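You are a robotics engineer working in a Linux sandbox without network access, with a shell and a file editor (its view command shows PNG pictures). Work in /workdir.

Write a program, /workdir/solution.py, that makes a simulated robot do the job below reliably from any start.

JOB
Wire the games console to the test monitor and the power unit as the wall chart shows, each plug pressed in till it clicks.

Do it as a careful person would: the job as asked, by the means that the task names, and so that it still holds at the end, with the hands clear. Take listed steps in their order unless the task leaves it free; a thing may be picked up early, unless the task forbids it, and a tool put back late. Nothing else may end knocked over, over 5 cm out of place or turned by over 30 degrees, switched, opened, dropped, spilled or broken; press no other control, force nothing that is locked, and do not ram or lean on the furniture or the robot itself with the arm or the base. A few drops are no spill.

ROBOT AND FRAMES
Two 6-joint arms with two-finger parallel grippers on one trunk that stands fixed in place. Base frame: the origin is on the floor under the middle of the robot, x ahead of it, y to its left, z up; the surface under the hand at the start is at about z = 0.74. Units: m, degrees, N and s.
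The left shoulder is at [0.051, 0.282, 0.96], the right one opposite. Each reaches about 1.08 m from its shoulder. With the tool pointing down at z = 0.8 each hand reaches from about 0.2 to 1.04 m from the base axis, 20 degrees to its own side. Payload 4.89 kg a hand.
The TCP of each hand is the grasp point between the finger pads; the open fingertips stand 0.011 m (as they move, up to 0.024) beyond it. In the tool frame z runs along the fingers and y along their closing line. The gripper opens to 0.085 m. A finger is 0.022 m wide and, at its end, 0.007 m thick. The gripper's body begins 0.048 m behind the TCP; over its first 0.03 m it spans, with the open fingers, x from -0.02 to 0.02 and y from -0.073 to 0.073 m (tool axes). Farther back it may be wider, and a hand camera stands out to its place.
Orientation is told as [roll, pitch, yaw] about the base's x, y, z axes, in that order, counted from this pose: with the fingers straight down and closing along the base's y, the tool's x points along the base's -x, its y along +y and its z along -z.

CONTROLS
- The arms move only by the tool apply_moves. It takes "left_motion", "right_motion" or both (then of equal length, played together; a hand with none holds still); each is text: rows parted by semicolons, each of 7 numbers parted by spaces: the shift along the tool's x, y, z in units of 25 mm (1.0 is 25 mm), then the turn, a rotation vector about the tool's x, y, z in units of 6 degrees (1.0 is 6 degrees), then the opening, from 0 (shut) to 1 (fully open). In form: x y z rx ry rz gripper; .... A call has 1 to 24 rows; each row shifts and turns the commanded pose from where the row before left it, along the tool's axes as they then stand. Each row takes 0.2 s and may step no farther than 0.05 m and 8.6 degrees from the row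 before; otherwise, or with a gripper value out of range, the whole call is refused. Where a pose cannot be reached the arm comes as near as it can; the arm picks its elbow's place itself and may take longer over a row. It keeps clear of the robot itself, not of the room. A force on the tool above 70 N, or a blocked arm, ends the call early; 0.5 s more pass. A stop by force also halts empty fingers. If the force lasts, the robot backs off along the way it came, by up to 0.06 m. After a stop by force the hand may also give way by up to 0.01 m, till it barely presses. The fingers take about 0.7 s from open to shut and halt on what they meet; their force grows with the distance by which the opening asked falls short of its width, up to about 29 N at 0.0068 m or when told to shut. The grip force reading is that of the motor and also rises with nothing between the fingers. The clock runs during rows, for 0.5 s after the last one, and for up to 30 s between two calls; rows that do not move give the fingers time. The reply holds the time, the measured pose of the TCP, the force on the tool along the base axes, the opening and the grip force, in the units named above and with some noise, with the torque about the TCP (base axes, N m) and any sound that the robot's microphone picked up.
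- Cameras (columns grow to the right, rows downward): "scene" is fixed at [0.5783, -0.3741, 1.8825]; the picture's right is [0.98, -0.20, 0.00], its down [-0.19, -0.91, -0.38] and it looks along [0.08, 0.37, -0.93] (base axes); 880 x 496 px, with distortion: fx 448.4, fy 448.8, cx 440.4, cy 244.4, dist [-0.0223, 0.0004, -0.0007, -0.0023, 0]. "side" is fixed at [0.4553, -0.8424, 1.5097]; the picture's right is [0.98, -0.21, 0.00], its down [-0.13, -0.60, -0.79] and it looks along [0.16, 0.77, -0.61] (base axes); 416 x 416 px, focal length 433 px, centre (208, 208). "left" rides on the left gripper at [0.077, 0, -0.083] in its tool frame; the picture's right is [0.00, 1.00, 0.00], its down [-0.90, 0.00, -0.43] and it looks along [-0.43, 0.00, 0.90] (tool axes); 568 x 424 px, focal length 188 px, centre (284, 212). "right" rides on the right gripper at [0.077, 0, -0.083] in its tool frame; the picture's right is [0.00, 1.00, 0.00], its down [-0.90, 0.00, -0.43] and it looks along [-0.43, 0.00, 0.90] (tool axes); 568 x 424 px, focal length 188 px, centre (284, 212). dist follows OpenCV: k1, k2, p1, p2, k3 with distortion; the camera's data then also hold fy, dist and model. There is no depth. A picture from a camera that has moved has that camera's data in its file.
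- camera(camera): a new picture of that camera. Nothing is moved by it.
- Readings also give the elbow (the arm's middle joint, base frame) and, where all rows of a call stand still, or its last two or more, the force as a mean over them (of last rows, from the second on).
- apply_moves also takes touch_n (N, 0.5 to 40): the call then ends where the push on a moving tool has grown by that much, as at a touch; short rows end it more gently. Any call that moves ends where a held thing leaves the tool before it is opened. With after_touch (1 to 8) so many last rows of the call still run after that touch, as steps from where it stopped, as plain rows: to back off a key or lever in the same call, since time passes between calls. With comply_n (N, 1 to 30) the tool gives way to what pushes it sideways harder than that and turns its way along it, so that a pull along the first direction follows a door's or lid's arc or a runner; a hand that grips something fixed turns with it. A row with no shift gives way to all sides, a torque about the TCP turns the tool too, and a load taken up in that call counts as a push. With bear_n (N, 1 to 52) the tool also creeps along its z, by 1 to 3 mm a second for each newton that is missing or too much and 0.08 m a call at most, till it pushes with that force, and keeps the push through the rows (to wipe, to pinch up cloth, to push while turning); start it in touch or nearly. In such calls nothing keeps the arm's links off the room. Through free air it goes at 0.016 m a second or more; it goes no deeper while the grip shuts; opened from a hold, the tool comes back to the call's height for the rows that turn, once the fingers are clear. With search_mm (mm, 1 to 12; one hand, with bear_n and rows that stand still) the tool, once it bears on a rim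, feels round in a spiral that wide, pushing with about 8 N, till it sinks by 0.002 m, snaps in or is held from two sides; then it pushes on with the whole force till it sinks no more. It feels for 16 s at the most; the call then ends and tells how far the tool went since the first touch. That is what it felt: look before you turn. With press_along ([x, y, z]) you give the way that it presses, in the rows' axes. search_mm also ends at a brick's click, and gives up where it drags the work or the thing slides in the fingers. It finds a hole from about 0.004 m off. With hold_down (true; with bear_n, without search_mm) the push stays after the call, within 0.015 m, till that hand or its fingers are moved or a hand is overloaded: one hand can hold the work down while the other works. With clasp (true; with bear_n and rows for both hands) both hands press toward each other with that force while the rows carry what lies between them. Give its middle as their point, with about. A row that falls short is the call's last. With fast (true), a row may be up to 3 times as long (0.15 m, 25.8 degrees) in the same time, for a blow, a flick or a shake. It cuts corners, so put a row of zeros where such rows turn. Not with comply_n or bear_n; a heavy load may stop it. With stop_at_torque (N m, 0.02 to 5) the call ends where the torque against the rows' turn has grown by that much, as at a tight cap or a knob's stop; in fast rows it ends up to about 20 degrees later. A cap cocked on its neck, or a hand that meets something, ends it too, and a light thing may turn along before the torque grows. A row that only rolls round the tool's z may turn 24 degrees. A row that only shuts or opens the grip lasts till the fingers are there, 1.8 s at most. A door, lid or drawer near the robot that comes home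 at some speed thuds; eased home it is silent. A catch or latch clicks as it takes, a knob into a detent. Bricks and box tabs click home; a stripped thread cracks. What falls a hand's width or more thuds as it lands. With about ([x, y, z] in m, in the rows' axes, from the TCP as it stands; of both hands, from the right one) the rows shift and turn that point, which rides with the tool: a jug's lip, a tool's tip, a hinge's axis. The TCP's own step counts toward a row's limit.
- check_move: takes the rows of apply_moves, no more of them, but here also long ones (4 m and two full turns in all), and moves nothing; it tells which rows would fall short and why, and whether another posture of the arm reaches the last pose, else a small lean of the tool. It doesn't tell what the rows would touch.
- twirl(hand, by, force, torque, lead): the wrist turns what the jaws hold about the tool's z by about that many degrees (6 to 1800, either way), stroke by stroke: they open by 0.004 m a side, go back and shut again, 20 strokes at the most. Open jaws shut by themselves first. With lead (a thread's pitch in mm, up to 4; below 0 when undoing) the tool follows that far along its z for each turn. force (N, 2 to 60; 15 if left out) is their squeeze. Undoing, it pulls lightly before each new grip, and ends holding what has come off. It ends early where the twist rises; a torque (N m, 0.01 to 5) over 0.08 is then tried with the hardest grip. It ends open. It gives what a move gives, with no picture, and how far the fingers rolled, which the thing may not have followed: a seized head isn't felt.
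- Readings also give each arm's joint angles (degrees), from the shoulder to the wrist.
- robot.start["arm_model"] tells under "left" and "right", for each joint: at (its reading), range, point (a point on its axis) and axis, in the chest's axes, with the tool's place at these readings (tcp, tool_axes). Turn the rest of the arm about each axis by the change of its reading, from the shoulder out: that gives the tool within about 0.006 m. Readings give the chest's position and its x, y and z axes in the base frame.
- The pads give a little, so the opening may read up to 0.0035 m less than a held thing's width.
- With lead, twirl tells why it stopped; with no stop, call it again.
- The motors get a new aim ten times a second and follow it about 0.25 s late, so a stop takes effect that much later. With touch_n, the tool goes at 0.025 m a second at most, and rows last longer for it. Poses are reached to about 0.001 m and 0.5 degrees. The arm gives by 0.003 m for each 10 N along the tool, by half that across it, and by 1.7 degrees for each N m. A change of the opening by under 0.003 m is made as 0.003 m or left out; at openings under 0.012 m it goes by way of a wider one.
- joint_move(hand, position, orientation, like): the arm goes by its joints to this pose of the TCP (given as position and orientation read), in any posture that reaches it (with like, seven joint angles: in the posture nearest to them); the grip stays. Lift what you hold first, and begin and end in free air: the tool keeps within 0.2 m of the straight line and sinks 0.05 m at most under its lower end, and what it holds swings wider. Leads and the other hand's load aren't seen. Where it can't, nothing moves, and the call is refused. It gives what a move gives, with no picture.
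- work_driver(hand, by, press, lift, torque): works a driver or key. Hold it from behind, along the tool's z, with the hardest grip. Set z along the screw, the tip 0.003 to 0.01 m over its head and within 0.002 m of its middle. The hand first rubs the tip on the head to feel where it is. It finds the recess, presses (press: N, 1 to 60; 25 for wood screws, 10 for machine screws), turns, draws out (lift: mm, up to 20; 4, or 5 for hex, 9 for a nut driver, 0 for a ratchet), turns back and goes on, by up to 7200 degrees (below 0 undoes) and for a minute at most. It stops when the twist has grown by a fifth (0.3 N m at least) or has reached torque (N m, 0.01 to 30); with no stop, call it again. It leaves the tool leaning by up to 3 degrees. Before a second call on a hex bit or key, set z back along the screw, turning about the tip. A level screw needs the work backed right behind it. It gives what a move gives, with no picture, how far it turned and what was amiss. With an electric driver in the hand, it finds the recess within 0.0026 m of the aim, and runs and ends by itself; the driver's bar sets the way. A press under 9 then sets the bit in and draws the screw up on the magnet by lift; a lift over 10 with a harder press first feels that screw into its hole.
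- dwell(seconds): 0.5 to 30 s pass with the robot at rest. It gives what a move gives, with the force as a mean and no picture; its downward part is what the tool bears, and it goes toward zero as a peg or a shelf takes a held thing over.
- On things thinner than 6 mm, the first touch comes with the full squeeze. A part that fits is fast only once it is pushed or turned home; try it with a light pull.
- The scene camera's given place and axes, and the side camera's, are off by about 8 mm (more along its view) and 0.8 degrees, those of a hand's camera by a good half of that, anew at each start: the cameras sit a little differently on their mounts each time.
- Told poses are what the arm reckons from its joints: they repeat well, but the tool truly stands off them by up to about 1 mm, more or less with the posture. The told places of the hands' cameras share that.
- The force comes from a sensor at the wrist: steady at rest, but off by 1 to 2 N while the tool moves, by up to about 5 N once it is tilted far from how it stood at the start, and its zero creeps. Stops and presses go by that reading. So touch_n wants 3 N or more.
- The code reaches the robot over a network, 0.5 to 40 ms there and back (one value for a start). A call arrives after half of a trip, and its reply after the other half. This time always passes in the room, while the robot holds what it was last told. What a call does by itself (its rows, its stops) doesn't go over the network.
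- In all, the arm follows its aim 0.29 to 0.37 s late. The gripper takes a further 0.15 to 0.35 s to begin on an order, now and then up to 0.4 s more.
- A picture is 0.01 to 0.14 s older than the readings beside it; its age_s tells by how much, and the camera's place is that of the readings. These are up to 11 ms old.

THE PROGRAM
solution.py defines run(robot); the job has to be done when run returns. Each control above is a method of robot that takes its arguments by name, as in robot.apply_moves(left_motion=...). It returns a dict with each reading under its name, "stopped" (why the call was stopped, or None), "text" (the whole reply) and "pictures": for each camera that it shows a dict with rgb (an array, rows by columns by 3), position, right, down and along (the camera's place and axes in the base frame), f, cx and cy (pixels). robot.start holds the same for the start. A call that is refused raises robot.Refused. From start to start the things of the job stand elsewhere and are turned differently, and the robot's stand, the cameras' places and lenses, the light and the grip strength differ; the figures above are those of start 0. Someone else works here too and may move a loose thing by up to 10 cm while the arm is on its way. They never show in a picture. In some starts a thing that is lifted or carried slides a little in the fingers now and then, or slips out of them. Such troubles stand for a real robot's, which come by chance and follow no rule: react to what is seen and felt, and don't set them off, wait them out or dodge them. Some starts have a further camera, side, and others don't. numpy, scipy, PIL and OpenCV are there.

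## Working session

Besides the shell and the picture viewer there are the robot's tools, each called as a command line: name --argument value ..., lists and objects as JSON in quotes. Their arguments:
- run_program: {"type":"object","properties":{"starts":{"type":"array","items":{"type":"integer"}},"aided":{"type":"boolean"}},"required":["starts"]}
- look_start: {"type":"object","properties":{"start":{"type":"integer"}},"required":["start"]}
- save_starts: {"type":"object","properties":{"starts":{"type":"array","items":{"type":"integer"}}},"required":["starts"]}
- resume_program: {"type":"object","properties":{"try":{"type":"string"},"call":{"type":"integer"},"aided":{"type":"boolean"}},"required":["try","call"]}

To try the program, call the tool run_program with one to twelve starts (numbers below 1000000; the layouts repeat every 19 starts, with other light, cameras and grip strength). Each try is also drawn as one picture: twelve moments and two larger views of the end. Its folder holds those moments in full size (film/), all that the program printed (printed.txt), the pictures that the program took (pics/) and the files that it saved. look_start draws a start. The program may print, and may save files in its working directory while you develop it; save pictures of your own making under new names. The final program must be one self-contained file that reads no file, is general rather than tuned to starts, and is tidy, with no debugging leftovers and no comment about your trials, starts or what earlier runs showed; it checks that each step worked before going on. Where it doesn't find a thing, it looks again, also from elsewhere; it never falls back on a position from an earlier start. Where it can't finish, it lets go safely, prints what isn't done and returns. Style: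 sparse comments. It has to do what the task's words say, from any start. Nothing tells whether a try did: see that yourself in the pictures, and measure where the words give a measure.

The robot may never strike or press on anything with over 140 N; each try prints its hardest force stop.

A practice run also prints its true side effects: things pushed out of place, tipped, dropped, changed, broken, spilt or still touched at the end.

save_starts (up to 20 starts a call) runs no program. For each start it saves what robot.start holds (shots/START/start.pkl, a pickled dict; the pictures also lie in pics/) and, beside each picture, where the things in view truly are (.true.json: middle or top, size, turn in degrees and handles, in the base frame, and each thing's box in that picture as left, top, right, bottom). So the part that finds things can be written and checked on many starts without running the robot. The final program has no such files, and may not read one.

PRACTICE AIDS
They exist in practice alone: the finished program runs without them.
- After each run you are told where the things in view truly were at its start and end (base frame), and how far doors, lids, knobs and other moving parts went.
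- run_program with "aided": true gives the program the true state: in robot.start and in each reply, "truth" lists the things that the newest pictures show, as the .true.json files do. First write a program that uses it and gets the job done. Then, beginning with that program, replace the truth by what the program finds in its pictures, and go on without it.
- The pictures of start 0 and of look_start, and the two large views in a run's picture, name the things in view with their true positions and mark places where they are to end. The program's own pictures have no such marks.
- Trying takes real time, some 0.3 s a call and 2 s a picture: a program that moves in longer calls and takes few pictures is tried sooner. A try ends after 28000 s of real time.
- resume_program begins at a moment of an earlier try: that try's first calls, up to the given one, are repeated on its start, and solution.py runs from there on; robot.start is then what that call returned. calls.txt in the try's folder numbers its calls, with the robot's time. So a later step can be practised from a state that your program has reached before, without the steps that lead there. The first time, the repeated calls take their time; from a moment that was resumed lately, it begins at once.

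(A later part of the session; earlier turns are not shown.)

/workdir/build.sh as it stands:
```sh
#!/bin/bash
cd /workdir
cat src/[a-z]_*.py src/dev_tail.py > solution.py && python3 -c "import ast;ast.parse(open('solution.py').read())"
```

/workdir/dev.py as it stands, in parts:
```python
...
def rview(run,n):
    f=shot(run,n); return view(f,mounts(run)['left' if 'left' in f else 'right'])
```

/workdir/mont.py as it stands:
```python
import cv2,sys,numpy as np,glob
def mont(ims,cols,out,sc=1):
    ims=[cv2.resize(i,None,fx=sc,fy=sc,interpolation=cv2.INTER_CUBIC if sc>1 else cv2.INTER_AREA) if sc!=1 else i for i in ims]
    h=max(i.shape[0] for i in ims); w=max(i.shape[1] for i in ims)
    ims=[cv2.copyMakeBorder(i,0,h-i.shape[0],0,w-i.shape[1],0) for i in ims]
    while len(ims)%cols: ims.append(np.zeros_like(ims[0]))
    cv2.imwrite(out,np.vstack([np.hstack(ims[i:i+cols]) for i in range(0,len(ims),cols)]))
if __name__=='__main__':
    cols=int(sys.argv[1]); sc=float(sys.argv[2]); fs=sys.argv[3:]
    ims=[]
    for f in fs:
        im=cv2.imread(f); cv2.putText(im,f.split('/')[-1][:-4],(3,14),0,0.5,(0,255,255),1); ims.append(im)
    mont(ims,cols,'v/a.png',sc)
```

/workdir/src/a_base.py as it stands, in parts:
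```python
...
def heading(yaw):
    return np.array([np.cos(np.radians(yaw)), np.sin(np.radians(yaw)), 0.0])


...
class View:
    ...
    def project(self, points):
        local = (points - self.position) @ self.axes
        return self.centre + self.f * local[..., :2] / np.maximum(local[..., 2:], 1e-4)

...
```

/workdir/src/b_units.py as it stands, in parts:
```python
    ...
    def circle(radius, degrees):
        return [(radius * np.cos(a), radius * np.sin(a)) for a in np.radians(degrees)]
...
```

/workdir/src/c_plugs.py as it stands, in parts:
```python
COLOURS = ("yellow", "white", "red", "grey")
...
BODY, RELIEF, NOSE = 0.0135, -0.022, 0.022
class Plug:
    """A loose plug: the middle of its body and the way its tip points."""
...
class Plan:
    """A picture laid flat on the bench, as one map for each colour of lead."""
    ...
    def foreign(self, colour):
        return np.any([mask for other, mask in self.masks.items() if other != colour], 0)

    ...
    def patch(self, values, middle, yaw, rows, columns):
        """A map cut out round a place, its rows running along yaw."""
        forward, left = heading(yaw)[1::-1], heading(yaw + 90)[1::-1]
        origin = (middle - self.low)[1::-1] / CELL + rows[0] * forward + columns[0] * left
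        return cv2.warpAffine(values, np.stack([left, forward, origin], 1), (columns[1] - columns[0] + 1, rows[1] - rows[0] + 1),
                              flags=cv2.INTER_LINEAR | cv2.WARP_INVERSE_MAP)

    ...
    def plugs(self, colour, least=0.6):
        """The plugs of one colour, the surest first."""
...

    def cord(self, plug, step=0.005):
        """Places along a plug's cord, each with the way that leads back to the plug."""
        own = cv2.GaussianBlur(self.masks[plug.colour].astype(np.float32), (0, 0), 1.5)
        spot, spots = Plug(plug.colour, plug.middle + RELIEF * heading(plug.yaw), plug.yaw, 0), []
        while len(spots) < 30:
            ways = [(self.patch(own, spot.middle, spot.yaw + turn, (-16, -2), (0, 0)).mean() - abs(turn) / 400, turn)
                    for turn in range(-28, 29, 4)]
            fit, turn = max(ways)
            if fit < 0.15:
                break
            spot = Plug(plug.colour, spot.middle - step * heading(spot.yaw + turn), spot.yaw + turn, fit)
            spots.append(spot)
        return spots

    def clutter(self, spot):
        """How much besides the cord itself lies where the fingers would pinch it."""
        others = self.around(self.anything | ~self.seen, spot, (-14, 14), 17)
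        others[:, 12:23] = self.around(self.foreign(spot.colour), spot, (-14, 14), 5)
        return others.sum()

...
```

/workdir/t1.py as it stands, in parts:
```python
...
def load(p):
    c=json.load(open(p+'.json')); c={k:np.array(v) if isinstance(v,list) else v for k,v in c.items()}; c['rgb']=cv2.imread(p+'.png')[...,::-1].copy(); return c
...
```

```bash
cd /workdir && cat dev.py && cat lg.py sh.py && ls runs
```

```text
import json,cv2,glob,numpy as np,os,sys,time
from mont import mont
for f in sorted(glob.glob('/workdir/src/[a-z]_*.py')): exec(compile(open(f).read(),f,'exec'))
def pic(p):
    p=p[:-4] if p.endswith('.png') else p
    c=json.load(open(p+'.json')); c['rgb']=cv2.imread(p+'.png')[...,::-1].copy(); return c
def view(p,m=None): return View(pic(p),np.zeros(6) if m is None else np.array(m))
def shot(run,n):
    calls=[int(l.split()[0]) for l in open(run+'/calls.txt') if l.split()[-1]=='camera']
    files=sorted((f for f in glob.glob(run+'/pics/*.png') if not os.path.basename(f).startswith('000')),key=lambda f:int(os.path.basename(f).split('_')[0]))
    return files[max(i for i,c in enumerate(calls) if c<=n)]
def mounts(run):
    import re
    return {h:np.array(m.split(),float) for h,m in re.findall(r'calibrated (\w+) \[([^\]]*)\]',open(run+'/log.txt').read())}
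def rview(run,n):
    f=shot(run,n); return view(f,mounts(run)['left' if 'left' in f else 'right'])
import sys,re
t=open(sys.argv[1]+'/log.txt').read()
t=re.sub(r'np\.float64\(([^)]*)\)',r'\1',t).replace('array','').replace("'",'')
t=re.sub(r'(\d\.\d{4})\d+',r'\1',t); t=re.sub(r' +',' ',t)
pat=sys.argv[2] if len(sys.argv)>2 else ''
for l in t.split('\n'):
    if re.search(pat,l): print(l[:int(sys.argv[3]) if len(sys.argv)>3 else 170])
from dev import *
run=glob.glob('runs/'+sys.argv[1]+'*')[0] if not os.path.isdir('runs/'+sys.argv[1]) else 'runs/'+sys.argv[1]
ims=[]
for n in sys.argv[2:]:
    im=cv2.imread(shot(run,int(n)))[:340].copy(); cv2.putText(im,n,(3,14),0,0.5,(0,255,255),1); ims.append(im)
mont(ims,min(3,len(ims)),'v/a.png')
002_start0
003_start0
004_start0
004_start1
004_start17
004_start8
005_start1
006_start1
007_start17
007_start8
009_start2
009_start4
010_start1
011_start12
011_start14
011_start15
011_start18
011_start5
011_start6
011_start7
011_start9
012_start12
012_start14
012_start18
012_start5
012_start6
012_start7
013_start5
014_start5
```

```bash
cd /workdir && python3 - <<'E'
import re
s=open('src/c_plugs.py').read()
old=s[s.index("    def cord(self"):s.index("    def clutter(")]
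new='''    def cord(self, plug, step=0.005):
        """Places along a plug's cord, each with the way that leads back to the plug."""
        own, others = (cv2.GaussianBlur(mask.astype(np.float32), (0, 0), 1.5)
                       for mask in (self.masks[plug.colour], self.foreign(plug.colour)))
        spot, spots = Plug(plug.colour, plug.middle + RELIEF * heading(plug.yaw), plug.yaw, 0), []

        def support(turn):
            shown, hidden = (self.patch(values, spot.middle, spot.yaw + turn, (-32, -2), (0, 0))[::-1, 0] for values in (own, others))
            return shown[:15].mean() + min(hidden[:15].mean(), 0.7 * shown[15:].mean()) - abs(turn) / 400

        while len(spots) < 30:
            turn = max(range(-28, 29, 4), key=support)
            if support(turn) < 0.13:
                break
            spot = Plug(plug.colour, spot.middle - step * heading(spot.yaw + turn), spot.yaw + turn, 0)
            spots.append(spot)
        return spots

'''
open('src/c_plugs.py','w').write(s.replace(old,new))
E
ls t*.py; tail -30 t14.py 2>/dev/null; ls -t *.py | head
```

```text
t1.py
t10.py
t11.py
t12.py
t13.py
t2.py
t3.py
t4.py
t5.py
t6.py
t7.py
t8.py
t9.py
solution.py
t13.py
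sh.py
dev.py
lg.py
t12.py
t11.py
t8.py
t10.py
t9.py
```

```bash
cd /workdir && cat > t14.py <<'E'
from dev import *
run='runs/014_start5'
ims=[]
for n in (230,397,406):
    v=rview(run,n)
    c=v.tcp
    plan=Plan(v,c[:2]-0.17,c[:2]+0.17,[])
    im=v.rgb[...,::-1].copy()
    im=cv2.resize(im,None,fx=2,fy=2)
    for col in COLOURS:
        for p in plan.plugs(col,0.68 if col=='grey' else 0.58):
            sp=plan.cord(p)
            print(n,col,p.middle[:2].round(3),round(p.score,2),len(sp))
            for s in sp:
                cv2.circle(im,tuple((v.project(s.middle)*2).astype(int)),2,(0,255,0),-1)
    ims.append(im[100:640,200:940])
mont(ims,2,'v/a.png')
E
python3 t14.py
```

```text
230 grey [0.66  0.021] 0.82 24
397 yellow [0.759 0.204] 0.81 30
397 white [0.864 0.224] 0.61 30
397 red [0.865 0.172] 0.76 30
406 yellow [0.76  0.204] 0.92 25
406 red [0.878 0.164] 0.74 30
406 grey [0.875 0.045] 0.75 13
```

View /workdir/v/a.png

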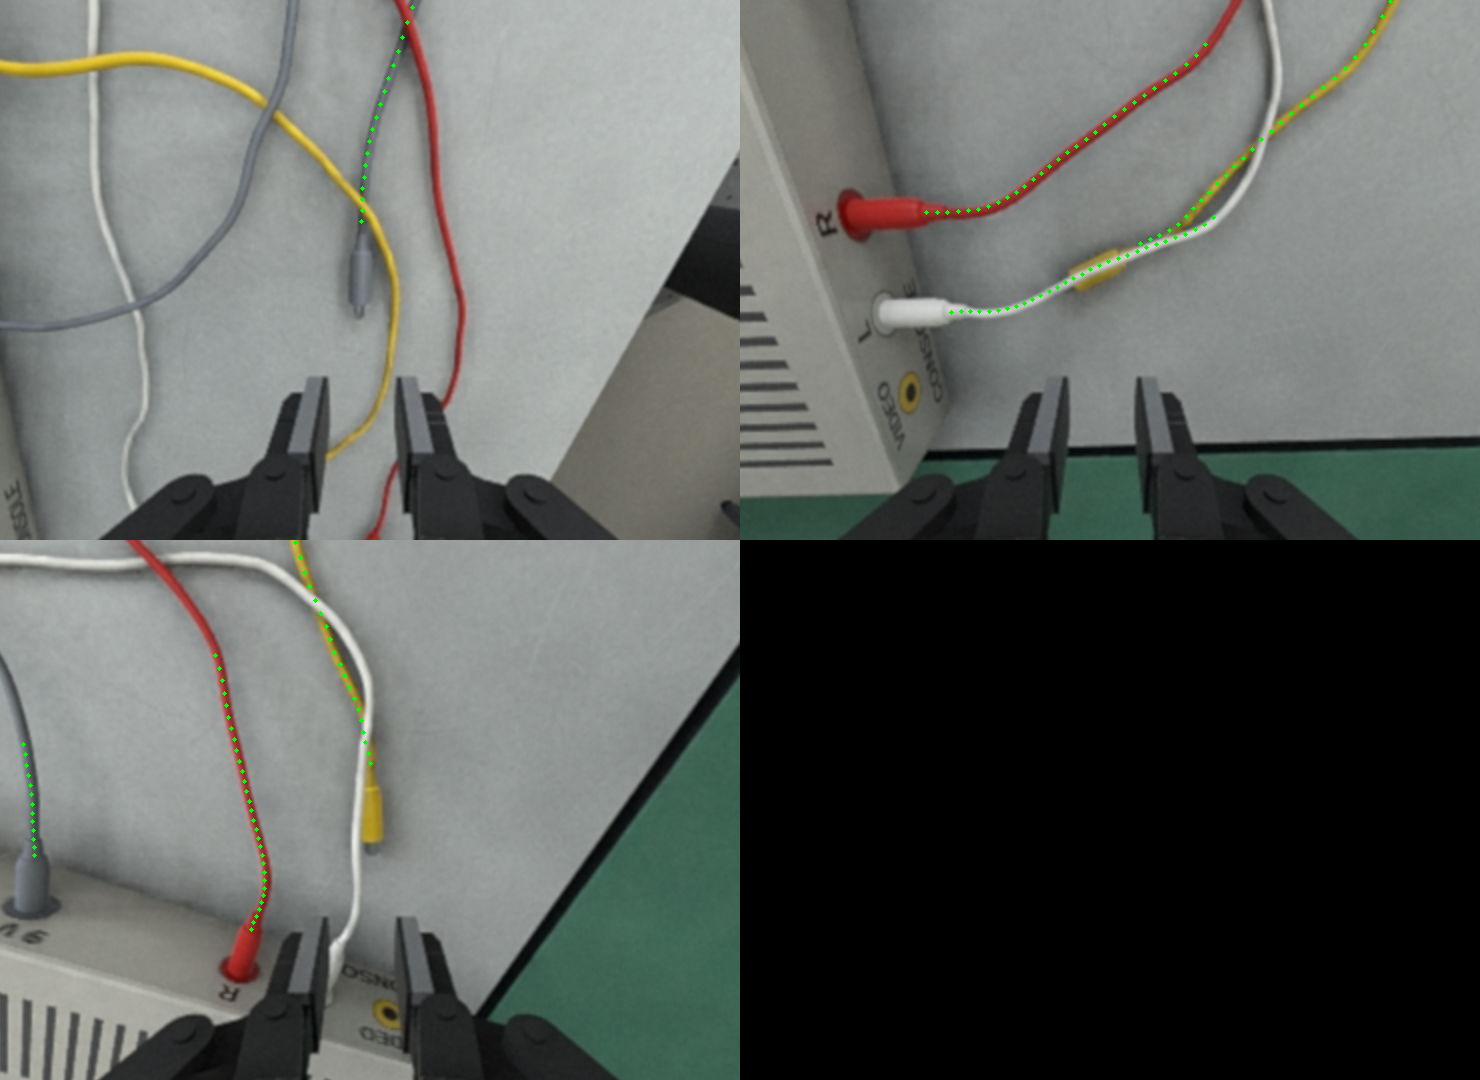

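```bash
cd /workdir && ./build.sh
```

```text
(no output)
```

run_program --starts '[5,1]' --aided true

```text
start 5: the program ran to its end; ended at 845 s after 510 calls; force stops 0; side effects: none; picture: runs/015_start5/film.png
truly, at the start (base frame, m): yellow phono lead middle [0.756, -0.051, 0.743]; yellow phono plug middle [0.756, 0.209, 0.746], turned -180.0 degrees; yellow phono plug middle [0.757, -0.312, 0.746], turned -180.0 degrees; white phono lead middle [0.781, 0.018, 0.743]; white phono plug middle [0.78, 0.278, 0.746], turned -180.0 degrees; white phono plug middle [0.784, -0.243, 0.746], turned -180.0 degrees; red phono lead middle [0.641, -0.015, 0.743]; red phono plug middle [0.606, 0.243, 0.746], turned -172.0 degrees; red phono plug middle [0.679, -0.273, 0.746], turned -172.0 degrees; grey supply lead middle [0.703, -0.11, 0.743]; grey supply plug middle [0.681, 0.151, 0.746], turned -175.0 degrees; grey supply plug middle [0.727, -0.37, 0.746], turned -175.0 degrees; grey supply lead middle [0.557, -0.044, 0.743]; grey supply plug middle [0.531, 0.216, 0.746], turned -174.0 degrees; grey supply plug middle [0.586, -0.303, 0.746], turned -174.0 degrees
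truly, at the end (base frame, m): yellow phono lead middle [0.718, 0.122, 0.762]; yellow phono plug middle [0.841, 0.252, 0.778], turned 91.0 degrees; yellow phono plug middle [0.831, -0.029, 0.778], turned -90.0 degrees; white phono lead middle [0.718, 0.071, 0.754]; white phono plug middle [0.841, 0.21, 0.778], turned 90.0 degrees; white phono plug middle [0.831, -0.071, 0.778], turned -90.0 degrees; red phono lead middle [0.724, 0.006, 0.756]; red phono plug middle [0.841, 0.168, 0.778], turned 90.0 degrees; red phono plug middle [0.832, -0.113, 0.778], turned -89.0 degrees; grey supply lead middle [0.732, -0.217, 0.758]; grey supply plug middle [0.832, -0.183, 0.778], turned 89.0 degrees; grey supply plug middle [0.832, -0.366, 0.778], turned -96.0 degrees; grey supply lead middle [0.739, -0.118, 0.763]; grey supply plug middle [0.842, 0.068, 0.778], turned 90.0 degrees; grey supply plug middle [0.838, -0.294, 0.778], turned -96.0 degrees; duster middle [0.66, -0.745, 0.762], its own corners [[0.633, -0.8, 0.741], [0.546, -0.725, 0.741], [0.68, -0.771, 0.792], [0.749, -0.816, 0.743]], 20% lying open
10 seated

start 1: the program ran to its end; ended at 2105 s after 1364 calls; force stops 8, the hardest at 150 N; side effects: none; picture: runs/015_start1/film.png
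truly, at the start (base frame, m): yellow phono lead middle [0.71, 0.119, 0.743]; yellow phono plug middle [0.719, 0.379, 0.746], turned 178.0 degrees; yellow phono plug middle [0.7, -0.142, 0.746], turned 178.0 degrees; white phono lead middle [0.663, -0.022, 0.743]; white phono plug middle [0.629, 0.23, 0.746], turned 177.0 degrees; white phono plug middle [0.717, -0.273, 0.746], turned -170.0 degrees; red phono lead middle [0.577, 0.009, 0.743]; red phono plug middle [0.525, 0.264, 0.746], turned -168.0 degrees; red phono plug middle [0.633, -0.245, 0.746], turned -167.0 degrees; grey supply lead middle [0.657, -0.087, 0.743]; grey supply plug middle [0.619, 0.165, 0.746], turned 177.0 degrees; grey supply plug middle [0.699, -0.342, 0.746], turned -174.0 degrees; grey supply lead middle [0.641, -0.048, 0.743]; grey supply plug middle [0.681, 0.211, 0.746], turned 173.0 degrees; grey supply plug middle [0.603, -0.307, 0.746], turned 173.0 degrees; power unit middle [0.856, -0.227, 0.773], turned -91.0 degrees
truly, at the end (base frame, m): yellow phono lead middle [0.634, 0.185, 0.75]; yellow phono plug middle [0.669, 0.352, 0.746], turned 84.0 degrees; yellow phono plug middle [0.789, 0.069, 0.778], turned -90.0 degrees; white phono lead middle [0.615, 0.156, 0.752]; white phono plug middle [0.673, 0.274, 0.747], turned 96.0 degrees; white phono plug middle [0.788, 0.027, 0.778], turned -91.0 degrees; red phono lead middle [0.63, 0.141, 0.754]; red phono plug middle [0.683, 0.285, 0.778], turned 92.0 degrees; red phono plug middle [0.788, -0.015, 0.778], turned -91.0 degrees; grey supply lead middle [0.723, -0.196, 0.743]; grey supply plug middle [0.643, 0.043, 0.746], turned -157.0 degrees; grey supply plug middle [0.695, -0.44, 0.746], turned 153.0 degrees; grey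 supply lead middle [0.618, 0.267, 0.746]; grey supply plug middle [0.682, 0.461, 0.749], turned 143.0 degrees; grey supply plug middle [0.665, 0.016, 0.746], turned -168.0 degrees; duster middle [0.61, -0.645, 0.762], its own corners [[0.583, -0.7, 0.741], [0.496, -0.625, 0.741], [0.63, -0.671, 0.792], [0.699, -0.716, 0.743]], 20% lying open
4 seated
```

```bash
cd /workdir && python3 lg.py runs/015_start1 '' 150 | grep -v found | head -90
```

```text
[6 7s] units {console: (0.9356, ([0.772, 0.258, 0.778]), -4.0), monitor: (0.9128, ([ 0.786, -0.014, 0.778]), 0.0), power unit: (0.9286, ([ 0.738, -0.2
[20 27s] calibrated left [ 0.0018 0.0038 0.0053 -0.0046 0.0077 0.0005] 0.0817 {console: (([0.7849, 0.2657, 0.7783]), -2.4428), monitor: (([ 0.7994, -0
[24 39s] steadied console 0.0154 [0.8004 0.265 0.7783]
[40 62s] calibrated right [-0.0046 -0.0012 0.0085 -0.0119 0.0096 -0.0031] 0.0600 {monitor: (([ 0.7988, -0.0107, 0.7769]), 0.5785), power unit: (([ 0.7
[43 71s] steadied monitor 0.0019 [ 0.8007 -0.0107 0.7769]
[51 89s] steadied power unit 0.0488 [ 0.8 -0.2261 0.7769]
[73 122s] == monitor R right 0.0 by right
[77 127s] neighbours 19 0 covered False
[84 138s] pinched roll 0 touch 0.0034 width 0.0115
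[89 152s] socket monitor R [ 0.8007 -0.0155 0.7769] [-0.0274 1.1579 0. ] 0.1
[95 164s] heard: : snap
[95 164s] pressed 0 touch [ 1.6 -0.2 -0.1] travel [8.5 0.1 1. ] True [-24.4 -2.7 4.9]
[100 170s] == monitor L right 0.0 by right
[104 175s] neighbours 0 0 covered False
[111 186s] pinched roll 0 touch 0.0000 width 0.0115
[116 201s] socket monitor L [0.8004 0.0264 0.7769] [-0.2934 -0.0688 0. ] 0.2
[122 214s] pressed 0 touch [ 4.2 -0.4 -0.2] travel [2.2 0.1 1.6] False [-25.2 -5.6 5.8]
[123 216s] heard: : snap
[123 216s] harder travel [11.9 0.4 -0.1] True [-45.1 -9.4 6.5]
[128 222s] == monitor VIDEO right 0.0 by right
[132 227s] neighbours 0 0 covered False
[139 238s] pinched roll 0 touch -0.0002 width 0.0115
[144 250s] socket monitor VIDEO [0.7973 0.0696 0.7769] [-2.9373 1.2381 0. ] -0.1
[150 262s] pressed 0 touch [ 2. -0.2 -0.4] travel [5.7 1.7 2.1] False [-25.9 -1.8 5.9]
[151 264s] heard: : snap
[151 264s] harder travel [16.8 1.4 0.7] True [-46.3 -7. 6. ]
[158 276s] == console 9 V left -0.0 by left
[162 281s] neighbours 121 0 covered False
[173 296s] pinched roll 0 touch 0.0041 width 0.0115
[184 312s] tug [0.071 0.001] [0.51 0.599]
[200 340s] laying down grey [0.697 0.0761 0.746 ] 0.0318
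[206 352s] == console 9 V left -0.0 by left
[210 357s] neighbours 93 0 covered False
[219 370s] blocked at 0.0080
[222 373s] == console 9 V left -0.0 by left
[226 376s] pulling out grey at [0.6081 0.1058 0.746 ] 102.0 cost 166.2128 of 19
[233 388s] pinched roll 0 touch 0.0038 width 0.0021
[238 396s] == console 9 V left -0.0 by left
[246 409s] neighbours 0 0 covered False
[253 420s] pinched roll 0 touch 0.0003 width 0.0115
[264 436s] tug [0.001 0. ] [0.36 0.554]
[269 442s] tug [0.008 0.002] [0.393 0.592]
[274 448s] tug [0.032 0.001] [0.408 0.635]
[290 476s] laying down grey [0.6873 0.0856 0.746 ] 0.0257
[296 487s] == console 9 V left -0.0 by left
[302 497s] heard: : thud
[308 502s] == console 9 V left -0.0 by left
[312 509s] neighbours 0 0 covered False
[319 521s] pinched roll 0 touch 0.0003 width 0.0124
[330 537s] tug [0.001 0.001] [0.408 0.639]
[335 544s] tug [0.019 0.001] [0.429 0.679]
[344 555s] tug [0.053 0.001] [0.434 0.719]
[353 572s] socket console 9 V [0.8012 0.1678 0.7783] [ 4.7398 -5.5245 0. ] 0.0
[359 586s] pressed 0 touch [ 1.6 0.4 -0.1] travel [ 0.5 -0.2 0.7] False [-23.5 0.8 5.9]
[364 594s] pressed 0.0017 touch [2.7 0.2 1.3] travel [ 2.7 -0.2 0.8] False [-24.9 3.7 5.9]
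[365 596s] harder travel [12.6 -0.2 -1.1] False [-35.3 3.9 5.1]
[370 604s] pressed -0.0017 touch [ 5.4 0.6 -1.8] travel [ 9.3 -1.1 1.1] False [-20.8 0.9 5.2]
[371 607s] harder travel [ 9.8 -1.2 0.9] False [-43.7 3.3 9.8]
[377 616s] laying down grey [0.6971 0.1177 0.746 ] 0.0310
[383 627s] == console 9 V left -0.0 by left
[391 637s] neighbours 0 0 covered False
[398 649s] pinched roll 0 touch 0.0002 width 0.0124
[409 665s] tug [0. 0.001] [0.322 0.611]
[414 671s] tug [0. 0.001] [0.362 0.651]
[419 677s] tug [0. 0.001] [0.402 0.691]
[425 688s] laying down grey [0.6673 0.3487 0.746 ] 0.031
[431 700s] == console 9 V left -0.0 by left
[439 707s] neighbours 0 0 covered False
[446 718s] pinched roll 0 touch 0.0003 width 0.0115
[457 734s] tug [0. 0.003] [0.527 0.817]
[462 740s] tug [0.004 0. ] [0.856 0.567]
[467 746s] tug [0. 0.007] [0.607 0.893]
[473 758s] laying down grey [0.6963 0.5176 0.746 ] 0.035
[483 775s] == console R left -0.0 by left
[487 779s] neighbours 0 0 covered False
[494 791s] pinched roll 0 touch 0.0001 width 0.0115
[499 808s] socket console R [0.797 0.2693 0.7783] [-4.1612 0.6847 0. ] -0.9
[505 820s] heard: : snap
[505 820s] pressed 0 touch [ 2. -0.1 -0.5] travel [10.3 -0.5 0.4] True [-15.4 -0.1 2.3]
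[510 826s] == console L left -0.0 by left
[514 830s] neighbours 40 0 covered False
[525 844s] stopped: stopped in row 1 (left hand): the force on the tool passed its limit at 70 N (the readings are from after the stop); the commanded
[525 844s] pinched roll 0 touch 0.0063 width 0.0087
[528 847s] == console L left -0.0 by left
[532 850s] == console VIDEO left -0.0 by left
[536 856s] neighbours 0 0 covered False
[543 867s] pinched roll 0 touch 0.0003 width 0.0115
[558 891s] laying down yellow [0.6772 0.3338 0.746 ] 0.0314
[564 902s] == console VIDEO left -0.0 by left
[568 905s] neighbours 0 0 covered False
```

View /workdir/runs/015_start1/film.png

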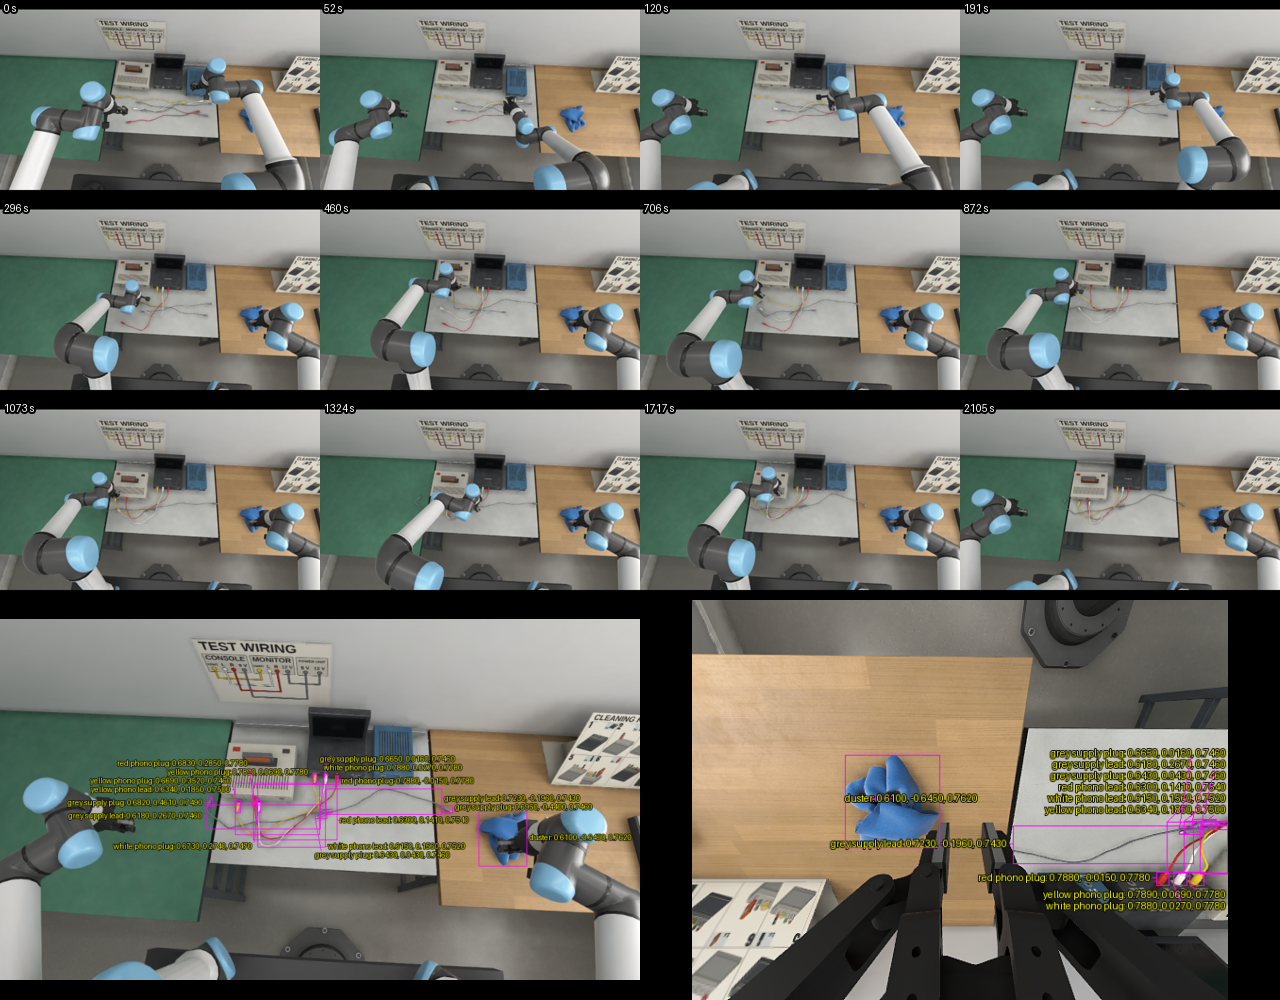

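```bash
cd /workdir && python3 lg.py runs/015_start1 '' 130 | grep -v found | sed -n '90,175p'; sed -n '184,200p' runs/015_start1/calls.txt | cut -c1-100; python3 sh.py 015_start1 162 184 190 192 194 210 301 305 353
```

```text
[568 905s] neighbours 0 0 covered False
[575 916s] pinched roll 0 touch 0.0002 width 0.0120
[583 930s] socket console VIDEO [0.8005 0.3522 0.7783] [ 2.1779 -1.0643 0. ] -0.9
[589 944s] pressed 0 touch [ 3.5 0.2 -0.5] travel [ 3.3 -0. 1. ] False [-23.9 2.2 5.9]
[590 946s] harder travel [12.2 -0.1 -1.5] False [-39.7 2.4 3.8]
[595 953s] pressed 0.0017 touch [-5.3 1.7 1.2] travel [20.3 0.5 1.7] False [-6.3 2.1 -6.8]
[596 955s] harder travel [21.8 -2.1 0.7] False [-43.3 -1.3 -0.7]
[601 962s] pressed -0.0017 touch [-3.8 1.6 -1.5] travel [18.4 0.8 -0.1] False [-8. 4.3 -3.7]
[602 964s] harder travel [19.6 -2.1 -0.3] False [-44.4 -1.3 3.3]
[605 969s] carry ended None [-0.001 0.0013 0.0037] [ 1.8 -0.8 -10.2] 0.012
[608 973s] laying down yellow [0.6768 0.383 0.746 ] 0.0321
[609 976s] carry ended stopped in row 3 (left hand): the force on the tool changed by as much as was asked; the commanded pose now
[614 981s] == console VIDEO left -0.0 by left
[618 984s] neighbours 0 0 covered False
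[621 989s] stopped: stopped in row 1 (left hand): the force on the tool passed its limit at 150 N (the readings are from after the
[622 990s] blocked at 0.0660
[625 993s] == console VIDEO left -0.0 by left
[629 996s] == console VIDEO left -0.0 by left
[633 1001s] neighbours 0 0 covered False
[636 1007s] stopped: stopped in row 1 (left hand): the force on the tool passed its limit at 139 N (the readings are from after th
[637 1008s] blocked at 0.0659
[640 1011s] == console VIDEO left -0.0 by left
[644 1014s] pulling out yellow at [0.6588 0.3756 0.746 ] -4.0 cost 4.3515 of 28
[651 1026s] pinched roll 0 touch 0.0004 width 0.0129
[654 1031s] == console VIDEO left -0.0 by left
[658 1034s] neighbours 0 0 covered False
[662 1041s] blocked at 0.0660
[665 1044s] == console VIDEO left -0.0 by left
[669 1047s] pulling out yellow at [0.6587 0.3758 0.746 ] -4.0 cost 4.3867 of 28
[676 1060s] pinched roll 0 touch 0.0005 width 0.0131
[679 1064s] == console VIDEO left -0.0 by left
[683 1067s] neighbours 0 0 covered False
[687 1074s] blocked at 0.0660
[690 1078s] == console VIDEO left -0.0 by left
[694 1081s] pulling out yellow at [0.6585 0.3758 0.746 ] -4.0 cost 4.3515 of 28
[701 1094s] pinched roll 0 touch 0.0003 width 0.0129
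[704 1098s] == console VIDEO left -0.0 by left
[708 1101s] neighbours 0 0 covered False
[712 1109s] blocked at 0.0663
[715 1112s] == console VIDEO left -0.0 by left
[719 1114s] pulling out yellow at [0.6585 0.376 0.746 ] -4.0 cost 4.4511 of 28
[726 1128s] pinched roll 0 touch 0.0003 width 0.0108
[729 1131s] == console L left -0.0 by left
[733 1135s] neighbours 149 0 covered False
[737 1140s] pulling out white at [0.5654 0.2838 0.746 ] 64.0 cost 20.9199 of 19
[744 1150s] pinched roll 0 touch 0.0002 width 0.0037
[749 1159s] == console L left -0.0 by left
[753 1163s] neighbours 114 0 covered False
[764 1178s] pinched roll 0 touch 0.0043 width 0.0115
[779 1209s] laying down white [0.6776 0.2109 0.746 ] 0.0314
[780 1212s] carry ended stopped in row 3 (left hand): the force on the tool changed by as much as was asked; the commanded pose no
[785 1217s] == console L left -0.0 by left
[789 1220s] == console L left -0.0 by left
[793 1228s] == console L left -0.0 by left
[801 1242s] == console L left -0.0 by left
[809 1258s] == console L left -0.0 by left
[817 1274s] == console L left -0.0 by left
[821 1281s] == console 9 V left -0.0 by left
[825 1288s] == console 9 V left -0.0 by left
[829 1295s] neighbours 180 0 covered False
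[840 1309s] pinched roll 0 touch 0.0075 width 0.0092
[843 1312s] == console 9 V left -0.0 by left
[852 1326s] == console 9 V left -0.0 by left
[860 1342s] pulling out grey at [0.6507 0.0497 0.746 ] 102.0 cost 28.6816 of 19
[867 1354s] pinched roll 0 touch 0.0003 width 0.0032
[872 1363s] == console 9 V left -0.0 by left
[925 1443s] == console 9 V left -0.0 by left
[975 1518s] == console 9 V left -0.0 by left
[1025 1593s] == console 9 V left -0.0 by left
[1030 1603s] == console L left -0.0 by left
[1038 1619s] == console L left -0.0 by left
[1046 1635s] == console L left -0.0 by left
[1050 1642s] neighbours 0 0 covered False
[1053 1648s] stopped: stopped in row 1 (left hand): the force on the tool passed its limit at 76 N (the readings are from after th
[1054 1648s] blocked at 0.0660
[1057 1651s] == console L left -0.0 by left
[1065 1663s] == console L left -0.0 by left
[1073 1679s] == console L left -0.0 by left
[1081 1695s] == console L left -0.0 by left
[1089 1711s] == console L left -0.0 by left
[1093 1718s] == console VIDEO left -0.0 by left
[1102 1736s] == console VIDEO left -0.0 by left
[1106 1742s] neighbours 0 6 covered False
[1110 1749s] blocked at 0.0659
[1113 1751s] == console VIDEO left -0.0 by left
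[1117 1754s] == console VIDEO left -0.0 by left
184 312.0 s camera
185 314.1 s apply_moves
186 317.4 s apply_moves
187 320.1 s apply_moves
188 323.9 s apply_moves
189 325.0 s dwell
190 325.0 s camera
191 326.8 s apply_moves
192 327.8 s dwell
193 327.8 s camera
194 334.4 s apply_moves
195 335.4 s dwell
196 335.4 s camera
197 336.6 s apply_moves
198 339.4 s apply_moves
199 340.4 s dwell
200 340.4 s camera
```

View /workdir/v/a.png

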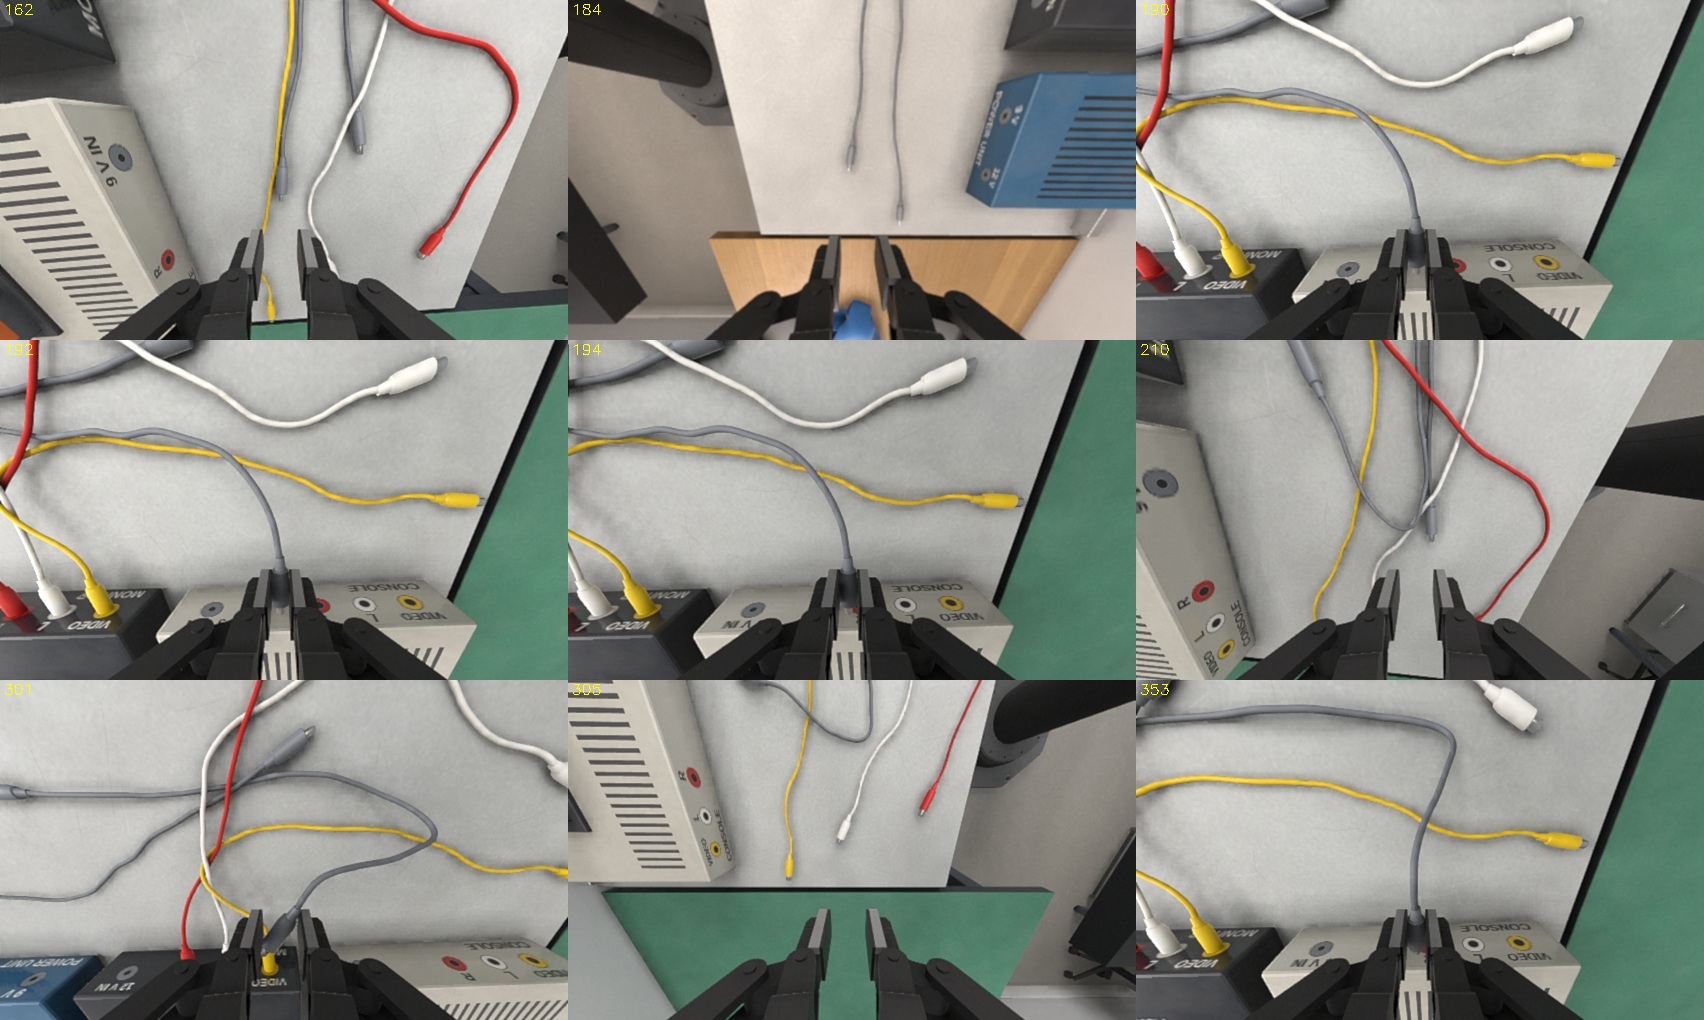

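```bash
cd /workdir && for d in runs/011_start* runs/015*; do echo $d $(stat -c %y $d/pics/000_left.png | cut -c12-19) $(stat -c %y $d/calls.txt | cut -c12-19) $(tail -1 $d/calls.txt); done; ls runs/015_start1 | grep -v truth | head; cat > zoom.py <<'E'
from dev import *
run=glob.glob('runs/'+sys.argv[1]+'*')[0]
ims=[]
for n in sys.argv[2:]:
    v=rview(run,int(n)); u,w=v.project(v.tcp).astype(int)
    im=cv2.resize(v.rgb[w-65:w+35,u-30:u+30,::-1],None,fx=4,fy=4,interpolation=cv2.INTER_CUBIC)
    im=(255*(im/255.)**0.7).astype(np.uint8)
    cv2.putText(im,n,(3,14),0,0.5,(0,255,255),1); ims.append(im)
mont(ims,min(7,len(ims)),'v/a.png')
E
python3 zoom.py 015_start1 89 116 144 190 353 377 499 583 608; python3 - <<'E'
import json
for n in (353,377,583,608):
    t=json.load(open('/workdir/runs/015_start1/truth_%03d.json'%n))
    print(n,[(x['name'][:6],x.get('middle'),x.get('turn')) if 'name' in x else x for x in t if 'plug' in str(x.get('name'))][:0], json.dumps(t[1])[:400])
E
```

```text
runs/011_start12 00:00:00 00:00:00 10 12.2 s camera
runs/011_start14 00:00:00 00:00:00 10 13.2 s camera
runs/011_start15 00:00:00 00:00:00 58 73.0 s apply_moves
runs/011_start18 00:00:00 00:00:00 10 12.7 s camera
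runs/011_start5 00:00:00 00:00:00 31 39.9 s camera
runs/011_start6 00:00:00 00:00:00 10 12.9 s camera
runs/011_start7 00:00:00 00:00:00 10 12.7 s camera
runs/011_start9 00:00:00 00:00:00 58 78.2 s apply_moves
runs/015_start1 00:00:00 00:00:00 1364 2105.0 s apply_moves
runs/015_start5 00:00:00 00:00:00 510 844.9 s apply_moves
calls.txt
film
film.png
log.txt
pics
printed.txt
solution.py
353 [] {"name": "yellow phono plug", "centre": [0.716, 0.392, 0.746], "size": [0.012, 0.012, 0.035], "yaw": 169.0, "tilt": 90, "foot_top_z": [0.738, 0.754]}
377 [] {"name": "yellow phono plug", "centre": [0.716, 0.392, 0.746], "size": [0.012, 0.012, 0.035], "yaw": 169.0, "tilt": 90, "foot_top_z": [0.738, 0.754]}
583 [] {"name": "yellow phono plug", "centre": [0.757, 0.438, 0.816], "size": [0.012, 0.012, 0.035], "yaw": 93.0, "tilt": 85, "foot_top_z": [0.806, 0.825]}
608 [] {"name": "yellow phono plug", "centre": [0.698, 0.353, 0.846], "size": [0.012, 0.012, 0.035], "yaw": 105.0, "tilt": 74, "foot_top_z": [0.833, 0.859]}
```

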